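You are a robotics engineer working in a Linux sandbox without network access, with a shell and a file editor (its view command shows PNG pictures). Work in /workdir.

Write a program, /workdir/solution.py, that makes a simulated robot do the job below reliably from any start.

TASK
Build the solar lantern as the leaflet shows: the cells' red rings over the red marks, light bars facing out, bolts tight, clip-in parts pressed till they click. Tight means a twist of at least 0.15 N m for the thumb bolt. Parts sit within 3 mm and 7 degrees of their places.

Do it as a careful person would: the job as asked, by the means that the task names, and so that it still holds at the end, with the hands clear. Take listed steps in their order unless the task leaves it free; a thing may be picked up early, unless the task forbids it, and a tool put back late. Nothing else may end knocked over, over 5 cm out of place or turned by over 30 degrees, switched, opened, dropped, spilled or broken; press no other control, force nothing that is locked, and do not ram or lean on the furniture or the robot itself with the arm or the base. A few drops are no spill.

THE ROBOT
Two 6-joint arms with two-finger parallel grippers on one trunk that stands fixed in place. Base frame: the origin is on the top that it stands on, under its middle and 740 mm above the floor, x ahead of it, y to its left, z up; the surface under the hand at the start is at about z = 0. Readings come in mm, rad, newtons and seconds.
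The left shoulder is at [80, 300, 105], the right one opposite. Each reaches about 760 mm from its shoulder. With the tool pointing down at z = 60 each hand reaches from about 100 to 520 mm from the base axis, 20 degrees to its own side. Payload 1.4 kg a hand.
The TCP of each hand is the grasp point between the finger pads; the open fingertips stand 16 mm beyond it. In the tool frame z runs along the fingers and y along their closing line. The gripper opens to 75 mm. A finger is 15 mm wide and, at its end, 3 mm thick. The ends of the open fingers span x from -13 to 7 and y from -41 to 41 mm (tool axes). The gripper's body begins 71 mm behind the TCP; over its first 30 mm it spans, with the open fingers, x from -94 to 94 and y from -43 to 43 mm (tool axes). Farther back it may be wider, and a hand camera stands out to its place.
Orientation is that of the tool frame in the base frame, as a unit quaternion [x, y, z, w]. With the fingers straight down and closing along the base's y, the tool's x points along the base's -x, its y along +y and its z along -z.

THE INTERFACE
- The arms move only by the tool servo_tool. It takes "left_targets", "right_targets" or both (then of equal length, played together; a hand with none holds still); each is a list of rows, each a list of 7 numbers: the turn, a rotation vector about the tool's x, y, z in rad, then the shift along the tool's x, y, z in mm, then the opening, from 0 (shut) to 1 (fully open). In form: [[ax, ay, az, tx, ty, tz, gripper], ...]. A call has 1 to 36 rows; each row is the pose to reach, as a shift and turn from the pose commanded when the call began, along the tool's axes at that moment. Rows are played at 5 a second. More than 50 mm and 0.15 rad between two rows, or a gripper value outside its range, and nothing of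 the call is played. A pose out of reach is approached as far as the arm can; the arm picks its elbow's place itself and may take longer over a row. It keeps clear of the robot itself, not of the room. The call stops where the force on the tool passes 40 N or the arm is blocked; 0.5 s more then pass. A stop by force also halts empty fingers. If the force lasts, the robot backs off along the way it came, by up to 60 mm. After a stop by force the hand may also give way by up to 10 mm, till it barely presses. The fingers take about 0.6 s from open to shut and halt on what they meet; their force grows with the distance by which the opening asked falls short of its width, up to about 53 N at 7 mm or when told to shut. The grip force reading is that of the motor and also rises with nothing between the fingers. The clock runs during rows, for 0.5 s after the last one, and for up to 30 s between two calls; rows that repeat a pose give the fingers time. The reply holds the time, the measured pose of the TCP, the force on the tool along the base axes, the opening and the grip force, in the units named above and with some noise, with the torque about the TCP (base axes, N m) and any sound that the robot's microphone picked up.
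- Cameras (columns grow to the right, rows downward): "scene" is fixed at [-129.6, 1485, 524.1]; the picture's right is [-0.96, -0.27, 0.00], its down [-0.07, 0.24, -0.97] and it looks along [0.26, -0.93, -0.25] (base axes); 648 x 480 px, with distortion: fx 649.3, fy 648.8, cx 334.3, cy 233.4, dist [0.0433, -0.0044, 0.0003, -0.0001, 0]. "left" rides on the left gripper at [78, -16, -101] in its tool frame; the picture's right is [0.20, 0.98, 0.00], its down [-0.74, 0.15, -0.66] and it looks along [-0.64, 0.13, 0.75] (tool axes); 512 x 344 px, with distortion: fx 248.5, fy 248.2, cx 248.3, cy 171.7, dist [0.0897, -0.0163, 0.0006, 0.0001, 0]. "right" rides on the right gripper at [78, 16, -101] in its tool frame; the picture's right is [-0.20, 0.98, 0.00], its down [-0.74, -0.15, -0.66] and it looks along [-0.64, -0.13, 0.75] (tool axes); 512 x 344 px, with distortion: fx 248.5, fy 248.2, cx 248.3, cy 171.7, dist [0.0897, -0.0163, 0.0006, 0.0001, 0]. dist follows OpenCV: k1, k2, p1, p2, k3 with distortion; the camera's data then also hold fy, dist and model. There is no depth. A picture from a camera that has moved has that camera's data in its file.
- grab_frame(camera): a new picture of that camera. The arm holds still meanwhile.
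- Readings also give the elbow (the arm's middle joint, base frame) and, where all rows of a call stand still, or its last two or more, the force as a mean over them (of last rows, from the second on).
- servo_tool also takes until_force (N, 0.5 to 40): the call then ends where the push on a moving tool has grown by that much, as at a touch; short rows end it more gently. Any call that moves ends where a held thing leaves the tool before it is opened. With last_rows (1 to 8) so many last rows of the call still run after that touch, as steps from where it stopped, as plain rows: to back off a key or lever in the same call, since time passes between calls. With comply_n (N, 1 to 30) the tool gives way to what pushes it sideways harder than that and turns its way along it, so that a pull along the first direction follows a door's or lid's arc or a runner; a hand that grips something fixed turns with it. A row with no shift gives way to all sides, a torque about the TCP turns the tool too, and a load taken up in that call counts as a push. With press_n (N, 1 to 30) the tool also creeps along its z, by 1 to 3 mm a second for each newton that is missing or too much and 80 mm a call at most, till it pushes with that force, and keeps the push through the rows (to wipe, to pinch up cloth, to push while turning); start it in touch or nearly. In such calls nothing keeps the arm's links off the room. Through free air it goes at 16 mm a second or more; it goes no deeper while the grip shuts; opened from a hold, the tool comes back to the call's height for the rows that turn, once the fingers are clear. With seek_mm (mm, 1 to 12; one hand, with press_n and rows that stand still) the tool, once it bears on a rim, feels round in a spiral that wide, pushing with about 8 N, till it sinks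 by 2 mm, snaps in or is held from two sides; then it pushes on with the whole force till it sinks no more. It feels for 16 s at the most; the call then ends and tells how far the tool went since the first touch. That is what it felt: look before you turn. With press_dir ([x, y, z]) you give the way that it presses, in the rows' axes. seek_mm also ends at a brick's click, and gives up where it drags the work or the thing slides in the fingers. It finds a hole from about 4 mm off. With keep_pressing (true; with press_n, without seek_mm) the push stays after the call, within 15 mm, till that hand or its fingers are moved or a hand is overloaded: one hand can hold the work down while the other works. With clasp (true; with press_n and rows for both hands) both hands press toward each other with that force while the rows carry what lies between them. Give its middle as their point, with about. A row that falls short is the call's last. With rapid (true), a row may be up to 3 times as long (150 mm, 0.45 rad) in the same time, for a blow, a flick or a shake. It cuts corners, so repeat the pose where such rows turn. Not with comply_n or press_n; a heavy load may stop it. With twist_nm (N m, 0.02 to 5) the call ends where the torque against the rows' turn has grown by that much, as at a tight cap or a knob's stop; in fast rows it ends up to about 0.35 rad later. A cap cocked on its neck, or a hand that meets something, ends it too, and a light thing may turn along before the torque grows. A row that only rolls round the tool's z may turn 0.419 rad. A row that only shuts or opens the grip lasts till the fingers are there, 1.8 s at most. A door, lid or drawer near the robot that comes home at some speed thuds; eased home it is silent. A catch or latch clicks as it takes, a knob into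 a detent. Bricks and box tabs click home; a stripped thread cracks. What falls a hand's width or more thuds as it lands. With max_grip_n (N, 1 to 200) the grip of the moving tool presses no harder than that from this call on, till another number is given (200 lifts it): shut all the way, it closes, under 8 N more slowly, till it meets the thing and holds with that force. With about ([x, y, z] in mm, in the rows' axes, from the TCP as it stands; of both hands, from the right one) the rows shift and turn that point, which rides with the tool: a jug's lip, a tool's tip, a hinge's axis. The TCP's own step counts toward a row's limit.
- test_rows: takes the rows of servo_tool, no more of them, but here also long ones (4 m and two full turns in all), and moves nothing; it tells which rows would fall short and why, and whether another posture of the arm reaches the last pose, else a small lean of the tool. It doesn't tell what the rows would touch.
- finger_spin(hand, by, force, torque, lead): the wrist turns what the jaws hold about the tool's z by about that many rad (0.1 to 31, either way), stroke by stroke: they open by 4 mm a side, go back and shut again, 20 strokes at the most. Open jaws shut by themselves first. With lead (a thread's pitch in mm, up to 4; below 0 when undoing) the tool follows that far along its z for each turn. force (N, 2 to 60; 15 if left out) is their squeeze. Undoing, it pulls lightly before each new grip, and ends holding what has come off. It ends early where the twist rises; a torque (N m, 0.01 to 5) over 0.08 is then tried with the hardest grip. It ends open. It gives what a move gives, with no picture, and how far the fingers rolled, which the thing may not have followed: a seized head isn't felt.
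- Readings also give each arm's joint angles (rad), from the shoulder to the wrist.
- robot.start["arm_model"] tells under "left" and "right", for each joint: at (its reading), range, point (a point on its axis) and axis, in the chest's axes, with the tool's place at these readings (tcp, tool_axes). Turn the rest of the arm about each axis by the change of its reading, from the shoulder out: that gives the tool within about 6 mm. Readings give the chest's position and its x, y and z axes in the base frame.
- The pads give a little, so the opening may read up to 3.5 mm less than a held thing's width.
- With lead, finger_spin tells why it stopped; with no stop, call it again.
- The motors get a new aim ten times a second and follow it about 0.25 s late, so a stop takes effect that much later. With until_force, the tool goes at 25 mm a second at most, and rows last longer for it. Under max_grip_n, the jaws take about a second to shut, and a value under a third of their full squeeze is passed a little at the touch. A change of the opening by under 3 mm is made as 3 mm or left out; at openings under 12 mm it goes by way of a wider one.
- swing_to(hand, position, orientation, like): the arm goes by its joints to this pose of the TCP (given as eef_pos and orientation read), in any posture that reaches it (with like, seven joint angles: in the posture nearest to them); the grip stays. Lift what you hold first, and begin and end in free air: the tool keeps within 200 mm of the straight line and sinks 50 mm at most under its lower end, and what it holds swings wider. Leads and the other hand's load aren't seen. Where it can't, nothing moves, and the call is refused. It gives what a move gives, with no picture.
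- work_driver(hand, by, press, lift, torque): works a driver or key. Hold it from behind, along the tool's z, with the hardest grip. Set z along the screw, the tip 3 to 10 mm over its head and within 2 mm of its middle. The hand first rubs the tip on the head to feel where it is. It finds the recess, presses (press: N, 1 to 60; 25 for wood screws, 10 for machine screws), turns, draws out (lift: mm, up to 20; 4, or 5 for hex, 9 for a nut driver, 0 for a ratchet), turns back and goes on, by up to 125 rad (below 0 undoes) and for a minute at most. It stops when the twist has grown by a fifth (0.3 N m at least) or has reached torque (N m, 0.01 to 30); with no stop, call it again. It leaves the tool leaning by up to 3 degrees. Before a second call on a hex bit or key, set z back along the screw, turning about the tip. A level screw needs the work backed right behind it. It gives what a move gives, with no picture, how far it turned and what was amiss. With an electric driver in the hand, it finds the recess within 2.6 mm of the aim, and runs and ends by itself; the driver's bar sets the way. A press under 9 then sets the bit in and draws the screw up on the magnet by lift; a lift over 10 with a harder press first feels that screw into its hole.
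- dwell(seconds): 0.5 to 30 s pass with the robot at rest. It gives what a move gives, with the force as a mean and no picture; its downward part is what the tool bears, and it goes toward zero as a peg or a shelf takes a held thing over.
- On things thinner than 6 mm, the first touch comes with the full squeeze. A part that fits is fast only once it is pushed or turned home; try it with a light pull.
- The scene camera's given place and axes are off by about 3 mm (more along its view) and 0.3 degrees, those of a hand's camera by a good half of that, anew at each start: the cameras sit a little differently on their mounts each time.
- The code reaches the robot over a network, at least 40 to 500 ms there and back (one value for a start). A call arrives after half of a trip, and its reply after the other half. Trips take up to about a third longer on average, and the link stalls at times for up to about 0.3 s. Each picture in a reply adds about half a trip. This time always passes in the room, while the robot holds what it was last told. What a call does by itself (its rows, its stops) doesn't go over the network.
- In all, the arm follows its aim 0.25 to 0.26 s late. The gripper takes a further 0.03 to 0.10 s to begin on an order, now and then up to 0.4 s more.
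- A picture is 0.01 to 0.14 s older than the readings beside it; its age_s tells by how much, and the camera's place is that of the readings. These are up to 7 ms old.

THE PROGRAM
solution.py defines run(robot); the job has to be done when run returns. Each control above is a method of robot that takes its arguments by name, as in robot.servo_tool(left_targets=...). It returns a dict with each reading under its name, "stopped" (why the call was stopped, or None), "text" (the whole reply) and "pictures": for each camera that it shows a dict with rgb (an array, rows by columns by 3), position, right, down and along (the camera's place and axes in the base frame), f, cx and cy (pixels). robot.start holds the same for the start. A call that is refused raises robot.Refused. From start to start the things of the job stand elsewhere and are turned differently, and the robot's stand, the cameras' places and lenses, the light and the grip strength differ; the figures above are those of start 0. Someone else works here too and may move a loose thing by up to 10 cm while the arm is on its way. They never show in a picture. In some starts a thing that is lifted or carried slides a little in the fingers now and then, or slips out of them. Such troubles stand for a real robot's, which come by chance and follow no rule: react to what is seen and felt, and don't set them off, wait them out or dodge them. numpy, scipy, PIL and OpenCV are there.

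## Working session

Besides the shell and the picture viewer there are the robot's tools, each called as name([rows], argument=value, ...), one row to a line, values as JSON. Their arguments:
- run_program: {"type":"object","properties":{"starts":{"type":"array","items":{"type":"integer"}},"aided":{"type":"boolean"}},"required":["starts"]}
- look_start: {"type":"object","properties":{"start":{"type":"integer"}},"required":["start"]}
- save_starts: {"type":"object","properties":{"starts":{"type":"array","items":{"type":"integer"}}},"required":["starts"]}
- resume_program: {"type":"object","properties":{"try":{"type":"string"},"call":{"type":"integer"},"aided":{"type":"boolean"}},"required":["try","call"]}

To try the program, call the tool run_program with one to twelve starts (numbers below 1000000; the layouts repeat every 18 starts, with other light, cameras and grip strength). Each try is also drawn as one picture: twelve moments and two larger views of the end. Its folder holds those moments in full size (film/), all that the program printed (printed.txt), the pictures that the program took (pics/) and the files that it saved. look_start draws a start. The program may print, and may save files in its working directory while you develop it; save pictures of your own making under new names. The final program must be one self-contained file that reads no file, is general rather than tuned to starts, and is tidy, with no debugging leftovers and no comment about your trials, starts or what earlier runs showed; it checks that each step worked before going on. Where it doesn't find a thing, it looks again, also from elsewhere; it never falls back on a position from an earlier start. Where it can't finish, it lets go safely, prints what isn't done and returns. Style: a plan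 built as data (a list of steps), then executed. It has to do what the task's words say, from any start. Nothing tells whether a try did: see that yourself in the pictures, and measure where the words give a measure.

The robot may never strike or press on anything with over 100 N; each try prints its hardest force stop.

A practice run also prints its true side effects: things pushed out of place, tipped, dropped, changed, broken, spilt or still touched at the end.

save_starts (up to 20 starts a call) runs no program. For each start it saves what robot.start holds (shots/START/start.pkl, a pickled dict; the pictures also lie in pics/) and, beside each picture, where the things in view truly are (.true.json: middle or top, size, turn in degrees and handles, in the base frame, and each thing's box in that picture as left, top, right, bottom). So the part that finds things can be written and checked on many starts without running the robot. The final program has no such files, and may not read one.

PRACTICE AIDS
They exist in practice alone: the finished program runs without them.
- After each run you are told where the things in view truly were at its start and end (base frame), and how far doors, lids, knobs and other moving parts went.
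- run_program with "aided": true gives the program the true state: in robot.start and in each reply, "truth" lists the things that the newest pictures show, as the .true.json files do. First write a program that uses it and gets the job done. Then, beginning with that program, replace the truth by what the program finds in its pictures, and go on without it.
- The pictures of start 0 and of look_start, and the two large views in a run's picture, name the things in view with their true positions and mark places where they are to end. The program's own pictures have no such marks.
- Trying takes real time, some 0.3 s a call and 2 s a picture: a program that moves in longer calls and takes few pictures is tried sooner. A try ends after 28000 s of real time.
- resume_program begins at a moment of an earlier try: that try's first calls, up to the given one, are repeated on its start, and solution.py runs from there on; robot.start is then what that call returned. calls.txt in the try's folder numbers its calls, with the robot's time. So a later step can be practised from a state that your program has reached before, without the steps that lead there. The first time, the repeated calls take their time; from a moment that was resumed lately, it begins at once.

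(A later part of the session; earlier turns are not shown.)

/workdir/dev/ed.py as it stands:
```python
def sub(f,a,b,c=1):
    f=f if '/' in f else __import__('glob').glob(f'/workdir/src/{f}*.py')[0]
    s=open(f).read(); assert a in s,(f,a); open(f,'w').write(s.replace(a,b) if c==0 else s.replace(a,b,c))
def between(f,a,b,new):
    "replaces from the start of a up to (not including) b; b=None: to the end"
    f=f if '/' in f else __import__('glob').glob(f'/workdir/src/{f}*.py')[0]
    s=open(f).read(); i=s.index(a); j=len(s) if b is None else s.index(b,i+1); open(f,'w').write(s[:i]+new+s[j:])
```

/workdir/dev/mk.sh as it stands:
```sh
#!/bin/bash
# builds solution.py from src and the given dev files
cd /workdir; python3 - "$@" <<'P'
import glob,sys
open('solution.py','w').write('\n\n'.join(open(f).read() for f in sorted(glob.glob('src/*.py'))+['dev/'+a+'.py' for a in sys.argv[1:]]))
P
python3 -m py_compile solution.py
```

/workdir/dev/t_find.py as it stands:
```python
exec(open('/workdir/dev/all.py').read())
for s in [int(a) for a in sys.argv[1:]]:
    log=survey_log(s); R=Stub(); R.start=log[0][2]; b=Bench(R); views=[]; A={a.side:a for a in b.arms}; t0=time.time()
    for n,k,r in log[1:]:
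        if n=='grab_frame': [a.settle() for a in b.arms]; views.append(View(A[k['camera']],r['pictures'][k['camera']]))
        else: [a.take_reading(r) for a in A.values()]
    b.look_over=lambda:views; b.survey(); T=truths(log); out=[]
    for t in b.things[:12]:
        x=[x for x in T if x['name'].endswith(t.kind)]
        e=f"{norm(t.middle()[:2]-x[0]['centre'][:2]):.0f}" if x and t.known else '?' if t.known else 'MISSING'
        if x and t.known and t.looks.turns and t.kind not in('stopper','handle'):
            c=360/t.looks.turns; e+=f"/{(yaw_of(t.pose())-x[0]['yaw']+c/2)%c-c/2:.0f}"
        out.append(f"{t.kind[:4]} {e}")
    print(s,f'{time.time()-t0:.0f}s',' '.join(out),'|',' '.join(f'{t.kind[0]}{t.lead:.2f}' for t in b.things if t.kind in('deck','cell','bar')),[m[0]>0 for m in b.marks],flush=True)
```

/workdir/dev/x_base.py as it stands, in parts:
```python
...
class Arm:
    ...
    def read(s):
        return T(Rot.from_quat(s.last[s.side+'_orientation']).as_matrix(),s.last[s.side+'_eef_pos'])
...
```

```bash
cd /workdir && cat src/65_grasps.py src/78_sites.py src/80_plan.py
```

```text
# ---------------------------------------------------------------- where and how a part is gripped

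Pinch = namedtuple('Pinch', 'at axis width cost pitch', defaults=(0.0, 6))
PINCHES = {
    'foot': [Pinch((x, 0, 7), EY, 56, abs(x) / 20) for x in (-30, 0, 30)],
    'cell': [Pinch((0, 0, 3.5), EX, 65), Pinch((0, 0, 0), EY, 18.4, 2)],
    'board': [Pinch((0, 0, 7.5), EX, 13), Pinch((0, 0, 7.5), EY, 13, 0.5)],
    'deck': [Pinch((x, 0, 11), EY, 56, abs(x) / 12) for x in (-25, 0, 25)],
    'stopper': [Pinch((0, 0, 10), EY, 20, pitch=3), Pinch((0, 0, 10), EX, 12, pitch=12)],
    'knob': [Pinch((0, 0, 9), EY, 15.4)],
    'core': [Pinch((0, 0, z), EY, 29.4) for z in (20, 29)],
    'bar': [Pinch((0, 0, z), axis, width, cost + (47 - z) / 25) for z in (30, 39, 47)
            for axis, width, cost in ((EX, 12, 0), (EY, 3, 2))],
    'globe': [Pinch((0, 0, z), EY, 49.2) for z in (42, 60)],
    'disc': [Pinch((0, 0, 13), EY, 49)],
    'pillar': [Pinch((0, 0, z), EY, 14) for z in (45, 60, 75)],
    'roof': [Pinch((x, 0, 8), EY, 56, abs(x) / 12) for x in (-25, 0, 25)],
    'bolt': [Pinch((0, 0, 134), EY, 22)] + [Pinch((0, 0, z), EY, 5, 1.5) for z in (60, 85, 110)],
    'panel': [Pinch((0, 0, 2), EY, 44), Pinch((0, 0, 2), EX, 66, 1)],
    'handle': [Pinch((0, 0, 35), EZ, 9.5), Pinch((0, 0, 35), EY, 12.2)]
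              + [Pinch((x, 0, 18), EX, 11.4, 2) for x in (-41.5, 41.5)],
}
PAD = np.array([(x, 0, z) for z in np.arange(-12.5, TIP, 1.5) for x in np.arange(-19, 7, 1.5)
                if x > np.interp(-z, -FINGER[:, 0], FINGER[:, 1])])
Grasps = namedtuple('Grasps', 'tool at width back cost')
Option = namedtuple('Option', 'cost tool opening extra')
Move = namedtuple('Move', 'cost arm hold width back pick place')


def twins_of(kind):
    """The turns that leave a part as it is."""
    return spin(2, np.arange(0, 360, 360 / (LOOKS[kind].turns or 24)) * DEG)


def nearest_twin(kind, place, like):
    """Of those turns, the one that makes a part's pose most like another."""
    wanted = place[:3, :3].T @ like[:3, :3]
    return max(twins_of(kind), key=lambda twin: np.trace(twin[:3, :3].T @ wanted))


@functools.cache
def grasps_of(kind):
    """Tool poses in a part's frame. Each has the place and width of its grip, and how far to back off to be clear."""
    shape, found = SHAPES[kind], []
    hands = {pinch.width: hand_balls(1, pinch.width + 4) for pinch in PINCHES[kind]}
    leans = [(pinch, angle) for pinch in PINCHES[kind] for angle in range(0, 360, pinch.pitch)]
    for (pinch, angle), reach in itertools.product(leans, (1.5, 3, 5, 9, 15)):
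        across = EZ if pinch.axis[2] == 0 else EY
        along = -turn(pinch.axis * angle * DEG) @ across
        for way in (1, -1) if LOOKS[kind].turns % 2 else (1,):
            tool = pose(np.c_[np.cross(way * pinch.axis, along), way * pinch.axis, along], pinch.at - along * (TIP - reach))
            balls = carried(tool, hands[pinch.width])
            gaps = shape.distance(balls[:, :3]) - balls[:, 3]
            if (gaps < np.where(balls[:, 3] > 15, 2, 0.5)).any():
                continue
            sides = [shape.distance(apply(tool, PAD + side * EY * (pinch.width / 2 - 0.7))) < 0 for side in (-1, 1)]
            touched = PAD[sides[0] & sides[1]]
            if len(touched) < 6:
                continue
            local = apply(inv(tool), shape.skin)
            between = local[(np.abs(local[:, 1]) < pinch.width / 2 + 8) & (np.abs(local[:, 0] + 5) < 22), 2]
            back = TIP + 14 - max(np.r_[between, TIP - reach].min(), -35)
            cost = pinch.cost + 9 / np.sqrt(touched.var(0).sum()) + 1.5 / min(reach, 7) + 0.5 * (1 + along[2])
            found.append((tool, pinch.at, pinch.width, back, cost + 1.5 * max(1.9 - gaps.min(), 0)))
    return Grasps(*map(np.array, zip(*found)))


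def reach_costs(arm, *stages):
    """The cost of an arm's passing through tool poses; infinite where it cannot."""
    room = np.min([joint_room(arm.joints_for(tools)) for tools in np.broadcast_arrays(*stages)], 0)
    return np.where(room > 0.005, 0.03 / (np.abs(room) + 0.012), np.inf)


def gap_costs(gaps, least):
    return np.where(gaps > least, 2.5 / (np.maximum(gaps - least, 0) + 1), np.inf)


def raised(tools, heights):
    out = tools + np.zeros(np.shape(heights) + (1, 1))
    out[..., 2, 3] += heights
    return out


def backed(tools, lengths):
    out = tools.copy()
    out[..., :3, 3] -= tools[..., :3, 2] * np.asarray(lengths)[..., None]
    return out


class Pick:
    """The ways of taking a part from where it lies. Extra is the skew of the fingers against its faces.

    Ways that are like those of the moves already tried cost more."""

    def __init__(self, room, kind, place, lift, tried=()):
        self.room, self.lift = Room(room.clutter, room.scene + [(SHAPES[kind], place)]), lift
        self.without, self.tried = room, tried
        self.twins = place @ twins_of(kind)
        self.extras = np.array([0, 8, -8, 16, -16] if LOOKS[kind].turns else [0])

    def survey(self, arm, grasps):
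        """Tool poses and their costs without regard to collisions, by grasp, twin and extra."""
        pivots = np.array([shift(*apply(inv(tool), at)) for tool, at in zip(grasps.tool, grasps.at)])[:, None]
        skewed = grasps.tool[:, None] @ pivots @ spin(0, self.extras * DEG) @ np.linalg.inv(pivots)
        tools = self.twins[:, None] @ skewed[:, None]
        costs = np.full(tools.shape[:3], np.inf)
        rows = (tools[..., 2, 2] < 0.2) & (tools[..., 2, 3] > 3)
        backs = np.broadcast_to(grasps.back[:, None, None], rows.shape)[rows]
        costs[rows] = reach_costs(arm, tools[rows], backed(tools[rows], backs), raised(tools[rows], self.lift))
        for move in self.tried:
            costs += 3 * (move.arm is arm) * np.exp(8 * ((tools * move.pick.tool)[..., :3, :3].sum((-1, -2)) - 3))
        return tools, costs + np.abs(self.extras) / 3 + (1 + tools[..., 2, 2])

    def check(self, arm, tools, widths, backs, _):
        """The costs of collisions and the openings to use."""
        costs, openings = np.full(len(tools), np.inf), widths.copy()
        for slack, price in ((18, 0), (11, 0.5), (6, 2)):
            rows = np.flatnonzero(costs > price + 0.8)
            wide = np.minimum(widths[rows] + slack, FULL_OPENING)
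            trial = price + gap_costs(self.room.arm_gaps(arm, arm.joints_for(tools[rows]), wide), 0.8) if len(rows) else 0
            better = trial < costs[rows]
            costs[rows], openings[rows] = np.minimum(trial, costs[rows]), np.where(better, wide, openings[rows])
        for share in (0.5, 1):
            for room, stage, wide in ((self.room, backed(tools, share * backs), openings),
                                      (self.without, raised(tools, share * self.lift), widths)):
                rows = np.flatnonzero(np.isfinite(costs))
                if len(rows):
                    costs[rows] += 0.4 * gap_costs(room.arm_gaps(arm, arm.joints_for(stage[rows]), wide[rows]), 0.8)
        return costs, openings


class Place:
    """The ways of lowering a part to one of some goals. Extra is the height over the goal at which it is let go."""

    def __init__(self, room, kind, goals, hover, drop):
        self.room, self.hover, self.kind = room, hover, kind
        self.twins = (np.array(goals)[:, None] @ twins_of(kind)).reshape(-1, 4, 4)
        self.extras = np.unique(np.linspace(0, drop, 4))

    def survey(self, arm, grasps):
        seated = self.twins @ grasps.tool[:, None]
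        tools = raised(seated[:, :, None], self.extras)
        costs = np.full(tools.shape[:3], np.inf)
        rows = (seated[..., 2, 2] < 0.2) & (seated[..., 2, 3] > -self.extras[-1])
        backs = np.broadcast_to(grasps.back[:, None], rows.shape)[rows]
        lowest = tools[rows][:, len(self.extras) // 2]
        costs[rows] = reach_costs(arm, raised(seated[rows], self.hover), lowest, backed(lowest, backs))[:, None]
        return tools, costs + 2 * self.extras / max(self.extras[-1], 1) + 2 * (1 + tools[..., 2, 2])

    def check(self, arm, tools, widths, backs, extras):
        costs, openings = np.full(len(tools), np.inf), widths.copy()
        widest = np.maximum(widths, 22 * (self.kind == 'bolt'))
        for slack, price in ((12, 0), (6, 0.5), (3.5, 1.5)):
            rows = np.flatnonzero(costs > price + 0.8)
            wide = np.minimum(widest[rows] + slack, FULL_OPENING)
            trial = price + gap_costs(self.room.arm_gaps(arm, arm.joints_for(tools[rows]), wide), 0.5) if len(rows) else 0
            better = trial < costs[rows]
            costs[rows], openings[rows] = np.minimum(trial, costs[rows]), np.where(better, wide, openings[rows])
        rows = np.flatnonzero(np.isfinite(costs))
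        if len(rows):
            gaps = self.room.arm_gaps(arm, arm.joints_for(tools[rows]), np.maximum(widths[rows] - 2, 0))
            costs[rows] += 1.2 * np.maximum(2.5 - gaps, 0)
        for share in (0.5, 1):
            for stage, wide in ((backed(tools, share * backs), openings), (raised(tools, share * (self.hover - extras)), widths)):
                rows = np.flatnonzero(np.isfinite(costs))
                if len(rows):
                    joints = np.nan_to_num(arm.joints_for(stage[rows]))
                    costs[rows] += 0.4 * gap_costs(self.room.arm_gaps(arm, joints, wide[rows]), 0.5)
        return costs, openings


def best_options(end, arm, grasps, rows, tools, costs, most=12):
    """For each of some grasps, its best way at one end of a move."""
    flat = costs[rows].reshape(len(rows), -1)
    chosen = [(k, column) for k, line in enumerate(flat)
              for column in spread_over(np.argsort(line)[:np.isfinite(line).sum()], most)]
    which, columns = np.array(chosen).T
    tools = tools[rows].reshape(len(rows), -1, 4, 4)[which, columns]
    extras = end.extras[columns % len(end.extras)]
    more, openings = end.check(arm, tools, grasps.width[rows][which], grasps.back[rows][which], extras)
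    options = [Option(*values) for values in zip(flat[which, columns] + more, tools, openings, extras)]
    return [min((option for option, owner in zip(options, which) if owner == k), key=lambda option: option.cost)
            for k in range(len(rows))]


def spread_over(values, most):
    return values[np.unique(np.linspace(0, len(values) - 1, most).astype(int))]


def some_grasps(kind, most=800):
    grasps = grasps_of(kind)
    rows = np.random.default_rng(0).permutation(len(grasps.cost))[:most]
    return Grasps(*[column[rows] for column in grasps])


def end_costs(end, arm, grasps):
    """The cost of each grasp at one end of a move."""
    tools, costs = end.survey(arm, grasps)
    totals = costs.min((1, 2))
    rows = np.flatnonzero(np.isfinite(totals))
    if len(rows):
        totals[rows] = [option.cost for option in best_options(end, arm, grasps, rows, tools, costs, 4)]
    return totals


def spot_costs(arm, kind, grasps, costs, spots, seat, scene, hover, drop=0):
    """For each spot, the least cost of a grasp on a part that sits in a scene there. The grasps have their own costs."""
    twins = twins_of(kind)[::1 if LOOKS[kind].turns else 3]
    local = raised(seat @ twins @ grasps.tool[:, None], drop)
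    which, twin = np.nonzero(np.isfinite(costs)[:, None] & (local[..., 2, 2] < 0.2))
    if not len(which):
        return np.full(len(spots), np.inf)
    local = local[which, twin]
    gaps = Room(None, scene).gaps(carried(local, hand_balls(arm.sign, grasps.width[which] + 6)))
    costs = costs[which] + gap_costs(gaps, 0.9) + 2 * (1 + local[:, 2, 2])
    rows = np.argsort(costs)[:np.isfinite(costs).sum()]
    rows = np.r_[rows[:25], spread_over(rows[25:], 75)] if len(rows) > 100 else rows
    tools = spots[:, None] @ local[rows]
    reach = reach_costs(arm, tools, raised(tools, hover - drop), backed(tools, grasps.back[which[rows]]))
    return (costs[rows] + reach).min(1, initial=np.inf)


def plan_move(arms, grasps, pick, place, limit=np.inf):
    """The cheapest way for an arm to take a part and to put it down; either end may be None."""
    best = None
    for arm in arms:
        surveys = [end and end.survey(arm, grasps) for end in (pick, place)]
        bounds = grasps.cost + sum(survey[1].min((1, 2)) + 0.5 for survey in surveys if survey)
        order = np.argsort(bounds)
        for first in range(0, len(order), 16):
            rows = order[first:first + 16]
            rows = rows[bounds[rows] < limit - 0.3]
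            if not len(rows):
                break
            totals, ends = grasps.cost[rows], []
            for end, survey in zip((pick, place), surveys):
                options = np.full(len(rows), None)
                open_rows = np.flatnonzero(totals < limit)
                if end and len(open_rows):
                    for k, option in zip(open_rows, best_options(end, arm, grasps, rows[open_rows], *survey)):
                        options[k] = option
                        totals[k] += option.cost
                ends.append(options)
            k = np.argmin(totals)
            if totals[k] < limit:
                limit, row = totals[k], rows[k]
                best = Move(limit, arm, grasps.tool[row], grasps.width[row], grasps.back[row], ends[0][k], ends[1][k])
    return best


def plan_poke(room, arm, point):
    """The best tool pose for pressing down on a point with the shut fingers: cost, arm, pose and the touching spot."""
    heading, lean, side = np.meshgrid(np.arange(0, 360, 15), np.arange(-60, 61, 10), (0, 12, -12, 24, -24))
    tools = (spin(2, heading * DEG) @ spin(1, lean * DEG) @ spin(0, side * DEG) @ DOWN).reshape(-1, 4, 4)
    tips = np.c_[0.5 - 5.5 * np.tanh(12 * tools[:, 2, 0]), -2.6 * np.tanh(12 * tools[:, 2, 1]), np.full(len(tools), TIP)]
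    tools[:, :3, 3] = point - np.einsum('nij,nj->ni', tools[:, :3, :3], tips)
    costs = reach_costs(arm, tools, raised(tools, 14)) + 8 * (1 + tools[:, 2, 2]) + np.abs(side.ravel()) / 12
    rows = np.argsort(costs)[:min(150, np.isfinite(costs).sum())]
    if not len(rows):
        return np.inf, arm, DOWN, None
    costs = costs[rows] + gap_costs(room.arm_gaps(arm, arm.joints_for(raised(tools[rows], 6)), 0.0), 3)
    best = rows[np.argmin(costs)]
    return costs.min(), arm, tools[best], tips[best]
# ---------------------------------------------------------------- choosing places on the bench

REGRASP = 12.0
SPARE_PLACES = [(x, y) for x in range(180, 461, 56) for y in range(-330, 451, 60)]
LAYS = {'stopper': [UPRIGHT, rot_y(5), rot_y(9)]}  # how a part is let go on the bench, if not as it usually lies


def lying(shape, way):
    """A shape's pose when it is turned in some way and touches the bench."""
    return shift(z=shape.floor(way)) @ way


def settled(shape, place):
    """The pose that a shape comes to when it is let go on the bench with a small tilt."""
    up = place[2, :3]
    face = np.eye(3)[np.argmax(np.abs(up))] * np.sign(up[np.argmax(np.abs(up))])
    out = place @ pose(turn(unit(np.cross(face, up)) * np.arccos(min(1.0, face @ up))))
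    out[2, 3] = shape.floor(out)
    return out


def free_spots(room, shape, rest, places, headings, clear=14):
    """Poses on the bare bench at which a shape has room, and a cost for what stands near them."""
    spots = np.array([shift(x, y) @ rot_z(heading) for x, y in places for heading in headings])
    skin = spread_over(apply(rest, shape.skin), 80)
    skin[:, 2] = 0
    bare = room.clutter.is_bare(carried(spots, np.c_[skin, skin[:, 2]])[..., :3].reshape(-1, 3)).reshape(len(spots), -1)
    gaps = room.gaps(carried(spots, np.c_[skin + 22 * EZ, np.full(len(skin), 8)]), floor=False)
    low = room.gaps(carried(spots, np.c_[skin + 6 * EZ, np.zeros(len(skin))]), floor=False)
    rows = (low > clear) & (gaps > clear - 8) & (bare.mean(1) > 0.3)
    funnel = [(*apply(rest, shape.middle)[:2], z, radius) for z, radius in ((45, 70), (100, 100), (160, 130))]
    crowding = sum(np.maximum(10 - room.gaps(carried(spots[rows], [ball]), floor=False), 0) for ball in funnel)
    return spots[rows], crowding / 25 + (FAR - low[rows]) / 4


def table_grasps(arm, kind, grasps, rest):
    """The grasps' costs with the part lying free on the bench."""
    tools = rest @ twins_of(kind)[::1 if LOOKS[kind].turns else 6] @ grasps.tool[:, None]
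    gaps = Room(None, []).gaps(carried(tools, hand_balls(arm.sign, grasps.width[:, None] + 10)))
    return gap_costs(gaps, 0.8).min(1)
# ---------------------------------------------------------------- the plan

# seat: the part's pose in the foot's frame. entry, clip: the heights over the seat at which it first meets what takes it
# and at which its clip stops it. drop: how far over the seat it may be let go. press: the push that sends it home, in N.
Step = namedtuple('Step', 'name kind host seat entry clip drop press')
# twist: in N m, with room for the joints' friction.
Tighten = namedtuple('Tighten', 'name host twist')
PLAN = [
    Step('first cell', 'cell', 'foot', shift(CELL_X, CELL_YS[0], 14.7), 9, 5, 3, 16),
    Step('second cell', 'cell', 'foot', shift(CELL_X, CELL_YS[1], 14.7), 9, 5, 3, 16),
    Step('dimmer board', 'board', 'foot', shift(38, 0, 12.2), 3, 0, 1, 8),
    Step('deck', 'deck', 'foot', shift(0, 0, 15), 31, 0, 0, 8),
    Step('port stopper', 'stopper', 'deck', shift(-38, 0, 29.6), 5.8, 2.3, 0, 22),
    Step('dimmer knob', 'knob', 'deck', shift(38, 0, 36.5), 9.7, 2, 0, 22),
    Step('lamp core', 'core', 'deck', shift(0, 0, 39.7), 14.3, 0, 0, 8),
    *[Step(f'light bar {k + 1}', 'bar', 'lamp core', rot_z(90 * k) @ shift(0, -11.05, 44), 33.7, 0, 22, 0) for k in range(4)],
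    Step('globe', 'globe', 'deck', shift(0, 0, 35.4), 60.6, 0, 0, 0),
    Step('mirror disc', 'disc', 'globe', shift(0, 0, 100.4), 9, 0, 0, 0),
    *[Step(f'pillar {k + 1}', 'pillar', 'deck', shift(x, 0, 35.4), 7.7, 0, 0, 0) for k, x in enumerate(BOLT_XS)],
    Step('roof', 'roof', 'deck', shift(0, 0, 117.5), 6, 0, 0, 8),
    *[Step(f'thumb bolt {k + 1}', 'bolt', 'roof', shift(x, 0, 12), 121.5, 0, 0, 0) for k, x in enumerate(BOLT_XS)],
    *[Tighten(f'tightening thumb bolt {k}', f'thumb bolt {k}', 0.3) for k in (1, 2)],
    Step('solar panel', 'panel', 'roof', shift(0, 0, 131.9), 1.6, 1, 5, 22),
    Step('handle', 'handle', 'roof', shift(0, 0, 133.5), 7.6, 2, 3, 22),
]
```

```bash
cd /workdir && cat src/85_build.py src/83_fitting.py
```

```text
# ---------------------------------------------------------------- the build

class Builder(Hands):
    def __init__(self, robot):
        super().__init__(robot)
        self.foot = self.one('foot')
        self.placed = {'foot': (self.foot, UPRIGHT)}

    def seat_of(self, step):
        """A cell is turned so that its ring comes over the mark in its pocket."""
        turned = step.kind == 'cell' and any(x < CELL_X and y == step.seat[1, 3] for x, y in self.marks)
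        return step.seat @ HALF_TURN if turned else step.seat

    def goal(self, step):
        host, seat = self.placed[step.host]
        return host.pose() @ inv(seat) @ self.seat_of(step)

    def anchors(self, step):
        names = dict.fromkeys(['foot', 'deck', 'roof', step.host])
        return [self.placed[name][0] for name in names if name in self.placed and self.placed[name][0].kind != 'bolt']

    def see_lantern(self, view, step):
        """Follows the lantern by the parts of it that matter for a step."""
        self.foot.loosen(level_doubt(self.foot.pose(), 0.6, 0.02, 0.02, 0.5))
        anchors = self.anchors(step)
        plain = any(view.share_in_sight(thing.shape, thing.pose()) > 0.6 for thing in anchors)
        for shaken in (0, 1):
            self.foot.loosen(shaken * level_doubt(self.foot.pose(), 6, 0.02, 0.02, 5))
            scores = [score for thing in anchors for score in [self.eyes.observe(view, thing, 0.42)] if score is not None]
            if not plain or max(scores, default=1) > 0.42:
                return
        self.lose(self.foot)
        raise Setback('the lantern is not where it was')

    def rate_sites(self, steps):
        """Poses for the foot, with the costs of doing the steps there."""
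        lantern = self.family(self.foot)
        places = [(x, y) for x in range(150, 431, 28) for y in range(-180, 331, 34)]
        sites, costs = free_spots(self.room(*lantern), self.foot.shape, UPRIGHT, places, range(0, 360, 20))
        keep = np.argsort(costs + norm(sites[:, :2, 3] - (230, 0)) / 40)[:360]
        sites, costs = np.r_[[self.foot.pose()], sites[keep]], np.r_[0, costs[keep]]
        scene = [(thing.shape, inv(self.foot.pose()) @ thing.pose()) for thing in lantern]
        gone = list(lantern)
        for step in (step for step in steps if isinstance(step, Step)):
            part = next((thing for thing in self.things if thing.kind == step.kind and thing not in gone), None)
            gone.append(part)
            if part.known and step.kind not in ('knob', 'core', 'globe', 'disc', 'pillar'):
                grasps, least = some_grasps(step.kind), np.inf
                pick = Pick(self.room(*gone), step.kind, part.pose(), self.lift_of(part))
                for arm in self.arms:
                    picks = end_costs(pick, arm, grasps)
                    if step.kind in ('stopper', 'handle'):
                        rest = lying(part.shape, LAYS.get(step.kind, part.looks.rests)[0])
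                        picks = np.minimum(picks, REGRASP / 2 + table_grasps(arm, step.kind, grasps, rest))
                    least = np.minimum(least, spot_costs(arm, step.kind, grasps, grasps.cost + picks, sites, self.seat_of(step),
                                                         scene, step.entry + 12, min(step.drop, 16)))
                costs = costs + np.minimum(least, 40)
            scene = scene + [(part.shape, step.seat)]
        return sites, costs

    def set_down(self, part, goal):
        """Moves a part to another place on the bench."""
        place = Place(self.room(*self.family(part)), part.kind, [goal], 22, 0)
        move = plan_move(self.arms, grasps_of(part.kind), self.pick_of(part), place)
        if not move:
            return False
        self.take(part, move)
        self.lay_down(move)
        return True

    def lay_down(self, move):
        arm, part = move.arm, move.arm.held
        goal = move.place.tool @ inv(move.hold)
        goal = goal @ nearest_twin(part.kind, goal, move.place.tool @ part.local)
        if not self.travel(arm, arm.joints_for(raised(goal @ inv(part.local), 22))):
            raise Setback(f'no way to lay the {part.kind} down')
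        self.see_held(self.snap(arm), part)
        arm.slide_to(raised(goal @ inv(part.local), 4), 6)
        arm.slide_to(raised(goal @ inv(part.local), -1.5), 2, free=False)
        part.lay(settled(part.shape, part.pose()), 2, 3)
        part.tried = []
        self.let_go(arm, move.place.opening, move.back)
        self.check_on(self.snap(arm), part)

    def put_aside(self, arm):
        """Lays what a hand holds on a free spot of the bench, in a way that its grip allows."""
        part, room = arm.held, self.room(*self.family(arm.held))
        ways = [*LAYS.get(part.kind, ()), *part.looks.rests, UPRIGHT]
        for (clear, drop), way in itertools.product(((18, 0), (10, 6), (6, 24)), ways + [way @ HALF_TURN for way in ways]):
            lay = lying(part.shape, way)
            frames, costs = free_spots(room, part.shape, lay, SPARE_PLACES, range(0, 360, 30), clear)
            rows = np.argsort(costs + norm(frames[:, :2, 3] - arm.base[:2, 3] - (260, 0)) / 150)
            for batch in np.array_split(frames[rows[:240]], 4) if len(rows) > 4 else ():
                move = self.plan_held(arm, Place(room, part.kind, batch @ lay, 22 + drop, drop))
                if move:
                    return self.lay_down(move)
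        raise Trouble(f'there is no place to put the {part.kind} down')

    def stand_foot(self, steps):
        for arm in self.arms:
            if arm.held:
                self.put_aside(arm)
        sites, costs = self.rate_sites(steps)
        costs[0] -= 4
        for row in np.argsort(costs)[:12]:
            if row == 0 or self.set_down(self.foot, sites[row]):
                return

    def relay(self, part, step):
        """Lays a part down elsewhere or on another face, so that a hand can take it the way that its step needs."""
        grasps = some_grasps(part.kind)
        pick, place = self.pick_of(part), self.place_of(step, part)
        picks, places = (np.array([grasps.cost + end_costs(end, arm, grasps) for arm in self.arms]) for end in (pick, place))
        lays = [lying(part.shape, way) for way in LAYS.get(part.kind, part.looks.rests[:1])]
        if any(self.set_down(part, goal) for goal in self.waystations(part, grasps, lays, picks, places, place)):
            return True
        onward = np.full(len(grasps.cost), np.inf)
        for lay in lays:
            last = table_grasps(self.arms[0], part.kind, grasps, settled(part.shape, lay)) + places.min(0)
            onward = np.minimum(onward, table_grasps(self.arms[0], part.kind, grasps, lay) + last.min())
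        now = settled(part.shape, pose(part.pose()[:3, :3]))
        onward[np.isfinite(picks).any(0)] = np.inf
        return any(self.set_down(part, goal) for goal in self.waystations(part, grasps, [now], picks, [grasps.cost + onward] * 2))

    def waystations(self, part, grasps, lays, picks, places, place=None):
        """Poses on the bench that suit both the grasps that bring a part and those that take it on, the best first."""
        room, options = self.room(part), []
        for number, lay in enumerate(lays):
            frames, costs = free_spots(room, part.shape, lay, SPARE_PLACES, range(0, 360, 30), 18)
            rows = np.argsort(costs + norm(frames[:, :2, 3] - part.middle()[:2]) / 300)[:360]
            frames, costs = frames[rows], costs[rows] + number
            for end, way in ((picks, lay), (places, settled(part.shape, lay))):
                costs += np.min([spot_costs(arm, part.kind, grasps, own, frames, way, [], 22)
                                 for arm, own in zip(self.arms, end)], 0)
            options += [(cost, frame @ lay) for cost, frame in zip(costs, frames) if np.isfinite(cost)]
        for _, goal in sorted(options, key=lambda option: option[0])[:40]:
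            pick = Pick(room, part.kind, settled(part.shape, goal), 22)
            onward = grasps._replace(cost=np.min(places, 0))
            if plan_move(self.arms, onward, pick, place):
                yield goal

    def place_of(self, step, part):
        return Place(self.room(part), step.kind, [self.goal(step)], step.entry + 12, step.drop)

    def plan_step(self, step):
        """The best part for a step and the way to bring it; a part that has left its holder comes first."""
        parts = [part for part in self.things if part.kind == step.kind and not part.built]
        if not any(part.known for part in parts) and not any(self.locate(self.root_of(part)) for part in parts):
            raise Trouble(f'the {step.kind} is not to be found')
        parts = [part for part in parts if part.known]
        parts = [part for part in parts if self.root_of(part).kind not in SEATS] or parts
        best = parts[0], None
        for part in parts:
            limit = best[1].cost - 0.5 if best[1] else np.inf
            move = plan_move(self.arms, grasps_of(step.kind), self.pick_of(part), self.place_of(step, part), limit)
            best = (part, move) if move else best
        return best

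    def fit_part(self, step):
        for arm in self.arms:
            if arm.held:
                arm.chances -= 1
                move = arm.held.kind == step.kind and arm.chances >= 0 and self.plan_held(arm, self.place_of(step, arm.held))
                if move:
                    return Fitting(self, step, move).run()
                self.put_aside(arm)
        part, move = self.plan_step(step)
        for _ in range(4):
            if not move and self.relay(part, step):
                part, move = self.plan_step(step)
        if not move:
            raise Trouble(f'no hand can bring the {step.kind} to its place')
        self.take(part, move)
        return Fitting(self, step, move).run()

    def do(self, step):
        if isinstance(step, Tighten):
            Screwing(self, step).run()
        else:
            self.fit_part(step)

    def recover(self):
        """Looks for whatever has been lost."""
        for thing in self.things:
            if not thing.known and thing.parent is None and not thing.sought:
                self.locate(thing)
                thing.sought = True
        if not self.foot.known and not self.locate(self.foot):
            raise Trouble('the foot is not to be found')

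    def attempt(self, name, action, *arguments):
        for _ in range(8):
            try:
                self.recover()
                return action(*arguments)
            except Setback as setback:
                print(f'{name}: {setback}; trying again', flush=True)
        raise Trouble(f'{name} failed time after time')

    def build(self, plan):
        self.survey()
        self.attempt('standing the foot', self.stand_foot, plan)
        for step in plan:
            self.attempt(step.name, self.do, step)

    def stand_back(self):
        """Lays down what the hands still hold, and takes them clear."""
        for arm in self.arms:
            with contextlib.suppress(Setback, Trouble):
                if arm.held:
                    self.put_aside(arm)
        for arm in 2 * self.arms:
            with contextlib.suppress(Setback):
                self.park(arm)
# ---------------------------------------------------------------- fitting a held part

SEARCH = [0.55 * np.sqrt(k) * np.array([np.cos(2.4 * k), np.sin(2.4 * k)]) for k in range(15)]
LET_GO = spread_of(0.7, 0.7, 3, 2, 2, 2)
FELT_KINDS = ('stopper', 'knob')  # too small for the hand's own camera to tell how far out they sit


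class Fitting:
    """A held part on its way into its seat. Heights are those of the part over its seat."""

    def __init__(self, builder, step, move):
        self.builder, self.step, self.move = builder, step, move
        self.arm, self.part = move.arm, move.arm.held
        self.clicks_before = builder.clicks()
        self.twin = nearest_twin(step.kind, builder.goal(step), move.place.tool @ self.part.local)
        self.host = builder.placed[step.host][0]
        self.seat = inv(self.host.pose()) @ self.goal()

    def goal(self):
        return self.builder.goal(self.step) @ self.twin

    def tool(self, height, aside=(0, 0)):
        return shift(*aside, height) @ self.goal() @ inv(self.part.local)

    def offset(self):
        return self.part.pose()[:3, 3] - self.goal()[:3, 3]

    def clicked(self):
        return self.step.clip > 0 and self.builder.clicks() > self.clicks_before

    def doubt(self):
        """How unsure the place of the part over its seat is, sideways, in mm."""
        rows = self.part.pose()[:2, :3]
        doubt = self.builder.belief.doubt(self.part, self.host)[:3, :3]
        return np.sqrt(np.linalg.eigvalsh(rows @ doubt @ rows.T)[-1])

    def sight(self, helper):
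        """Looks at the part and at the lantern with both hands' cameras."""
        builder, arm, part = self.builder, self.arm, self.part
        view = builder.snap(arm)
        builder.see_held(view, part)
        builder.see_lantern(view, self.step)
        if helper:
            builder.see_lantern(helper, self.step)
            to_part = adjoint(inv(part.local))
            builder.eyes.observe(helper, part, 0.38, 0.5 * to_part @ SLIDE @ to_part.T)
        slid = twist_of(part.local @ arm.hold)
        if builder.read_details([view, helper or view], part) or norm(slid[:3]) > 5 or abs(slid[4]) > 8 * DEG:
            self.withdraw()
            raise Setback(f'the {part.kind} does not lie in the fingers as planned')

    def withdraw(self):
        self.arm.slide_to(raised(self.arm.hand.pose(), max(self.step.entry + 12 - self.offset()[2], 1)), 5)

    def approach(self):
        builder, arm, step, part = self.builder, self.arm, self.step, self.part
        if not builder.travel(arm, arm.joints_for(self.tool(step.entry + 12))):
            raise Setback('no way to the lantern')
        end = spread_over(part.shape.skin[part.shape.skin[:, 2] < part.shape.low[2] + 50], 20)
        eyes = [arm.camera.pose()[:3, 3]]
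        for _ in range(3):
            points = np.vstack([apply(part.pose(), end), apply(raised(self.goal(), step.entry - 10), end)])
            self.sight(builder.view_of(arm.other, points, pitch=30, unlike=eyes, facing=part.facing()))
            eyes = eyes[1:] + [arm.other.camera.pose()[:3, 3]]
            if self.doubt() < 0.8:
                break
        arm.slide_to(self.tool(step.entry + 4), 4)
        self.sight(builder.snap(arm.other))

    def lower(self, aside, lowest):
        """Lets the part down in short strokes till it bears on something. Gives its height there."""
        height = self.offset()[2]
        while True:
            self.arm.slide_to(self.tool(max(height - 8.5, lowest - 5), aside), 2.2, free=False)
            before, height = height, self.offset()[2]
            if height <= lowest or height > before - 5:
                return height

    def feel(self):
        """Sets the part on the rim beside its seat, which tells how it sits in the fingers."""
        belief, part, entry = self.builder.belief, self.part, self.step.entry
        aside = 4.5 * self.builder.foot.pose()[:2, 1]
        self.arm.slide_to(self.tool(entry + 5, aside), 3)
        miss = entry - self.lower(aside, entry - 6)
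        if abs(miss) < 5:
            up, ray = part.pose()[2, :3], unit(apply(inv(part.pose()), self.arm.camera.pose()[:3, 3]))
            part.loosen(block_diag(miss ** 2 * np.outer(ray, ray), np.zeros((3, 3))))
            belief.learn(part, self.host, inv(self.host.pose()) @ raised(part.pose(), miss),
                         block_diag(np.outer(up, up) / 0.7 ** 2, np.zeros((3, 3))))
        self.arm.slide_to(raised(self.arm.hand.pose(), 5), 3)

    def astray(self):
        """A bar can go down outside its slot without meeting anything."""
        return self.step.kind == 'bar' and self.offset() @ self.part.facing() > 1.3

    def insert(self):
        """Tries one spot after another, wherever the part catches, till it is down as far as it goes without force."""
        step, arm = self.step, self.arm
        lowest = max(self.move.place.extra, step.clip)
        lowest += np.clip((step.entry - lowest) / 2, 1.5, 4 if step.clip else 2.5)
        caught, drift = step.entry, np.zeros(2)
        self.part.homes.append((self.host, self.seat))
        if step.kind in FELT_KINDS:
            self.feel()
        for count, spot in enumerate(SEARCH):
            aside = spot - np.clip(drift, -2, 2)
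            arm.slide_to(self.tool(caught + 2.5, aside), 3)
            if count % 4 == 3:
                self.sight(self.builder.snap(arm.other))
            arm.home_on(self.tool(caught + 2.5, aside), 0.6, 1)
            caught = self.lower(aside, lowest)
            drift = 0.6 * drift + 0.2 * (self.offset()[:2] - aside)
            if self.astray():
                caught = step.entry
            elif caught <= lowest or self.clicked():
                return
        self.withdraw()
        raise Setback(f'the {step.kind} does not go in')

    def hover(self):
        """Where the fingers cannot lead a part into its seat, they hold it over it, just clear of touching."""
        height, aside = self.lower((0, 0), 0) + 1.5, np.zeros(2)
        self.arm.slide_to(self.tool(height + 1), 2)
        self.sight(self.builder.snap(self.arm.other))
        for count in range(24):
            if norm(self.offset()[:2]) < 0.45 + 0.025 * count and -1 < self.offset()[2] - height < 2:
                break
            self.arm.slide_to(self.tool(height + 5, aside), 3)
            self.arm.slide_to(self.tool(height + 0.3, aside), 2, free=False)
            aside -= 0.35 * self.offset()[:2]

    def release(self):
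        builder, step, arm, part, move = self.builder, self.step, self.arm, self.part, self.move
        if step.press and move.place.extra <= 0.7 * step.clip:
            for force in (step.press, step.press + 6) if step.clip else (step.press,):
                if not self.clicked():
                    builder.push(arm, force, apply(part.local, part.shape.low * EZ))
        part.put(self.host, self.seat, LET_GO)
        builder.let_go(arm, move.place.opening, move.back)

    def inspect(self, afresh):
        """Looks at the part where it should sit, from elsewhere too if need be. Tells whether it was seen."""
        builder, part = self.builder, self.part
        arms = [self.arm, self.arm.other]
        eyes, scores = [arm.camera.pose()[:3, 3] for arm in arms if afresh], [0]
        for count, arm in enumerate(2 * arms):
            points = apply(part.pose(), spread_over(part.shape.skin, 30))
            stay = count < 2 and not afresh
            view = builder.snap(arm) if stay else builder.view_of(arm, points, pitch=35, unlike=eyes, facing=part.facing())
            if view:
                eyes.append(view.camera()[:3, 3])
                try:
                    builder.see_lantern(view, self.step)
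                    scores.append(builder.eyes.observe(view, part, 0.38) or 0)
                except Setback:
                    builder.recover()
            if count and max(scores) > 0.5:
                break
        return max(scores) > 0.38

    def misfit(self):
        """How far the part is beside its seat, and how high over it at the most."""
        shifts = apply(self.part.pose(), self.part.shape.skin) - apply(self.goal(), self.part.shape.skin)
        return norm(self.offset()[:2]), max(self.offset()[2], 0.7 * shifts[:, 2].max())

    def secure(self):
        """Presses the part till it clicks or sits. If two looks show it askew, it has to be taken up again."""
        builder, step, part = self.builder, self.step, self.part
        pokes, doubted = 0, False
        while not self.clicked():
            seen = self.inspect(doubted)
            beside, over = self.misfit()
            if seen and beside < 2.8 and over < 2.4 and not step.clip:
                return
            if seen and step.press and pokes < 3 and beside < (2.1 if step.clip else 4) - 0.5 * pokes:
                builder.poke(apply(part.pose(), part.shape.high * EZ), step.press + 4 * pokes)
                part.loosen(LET_GO)
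                pokes += 1
            elif not doubted:
                part.put(self.host, self.seat, 2 * LET_GO)
                doubted = True
            elif seen:
                raise Setback(f'the {part.kind} does not sit right')
            else:
                builder.lose(part)
                raise Setback(f'the {part.kind} is not in its place')
        part.put(self.host, self.seat, IN_SEAT)

    def run(self):
        self.approach()
        self.hover() if self.move.place.extra > self.step.entry else self.insert()
        self.release()
        self.secure()
        self.part.built = True
        self.builder.placed[self.step.name] = self.part, self.builder.seat_of(self.step) @ self.twin
```

```bash
cd /workdir && python3 - <<'E'
exec(open('dev/ed.py').read())
sub('85_',"frames, costs = frames[rows], costs[rows] + number","frames, costs = frames[rows], costs[rows] + number ** 2")
E
dev/mk.sh dbg x_run && timeout 500 python3 dev/t_find.py 9 13 2>&1 | tail -30
```

```text
9 31s deck 12/0 foot 11/-1 roof 12/-0 tray ? pill ? bar  ? hand MISSING disc 12 glob 11 core 11/-0 stop ? knob 11 | d0.01 c0.97 c1.04 b0.68 b0.76 b0.37 b0.42 [True, True]
13 34s deck 8/1 foot 7/1 roof 8/1 tray ? pill ? bar  ? hand MISSING disc 3 glob 5 core 4/1 stop 5 knob 9 | d0.09 c0.57 c0.93 b0.88 b0.39 b0.82 b0.55 [True, True]
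```

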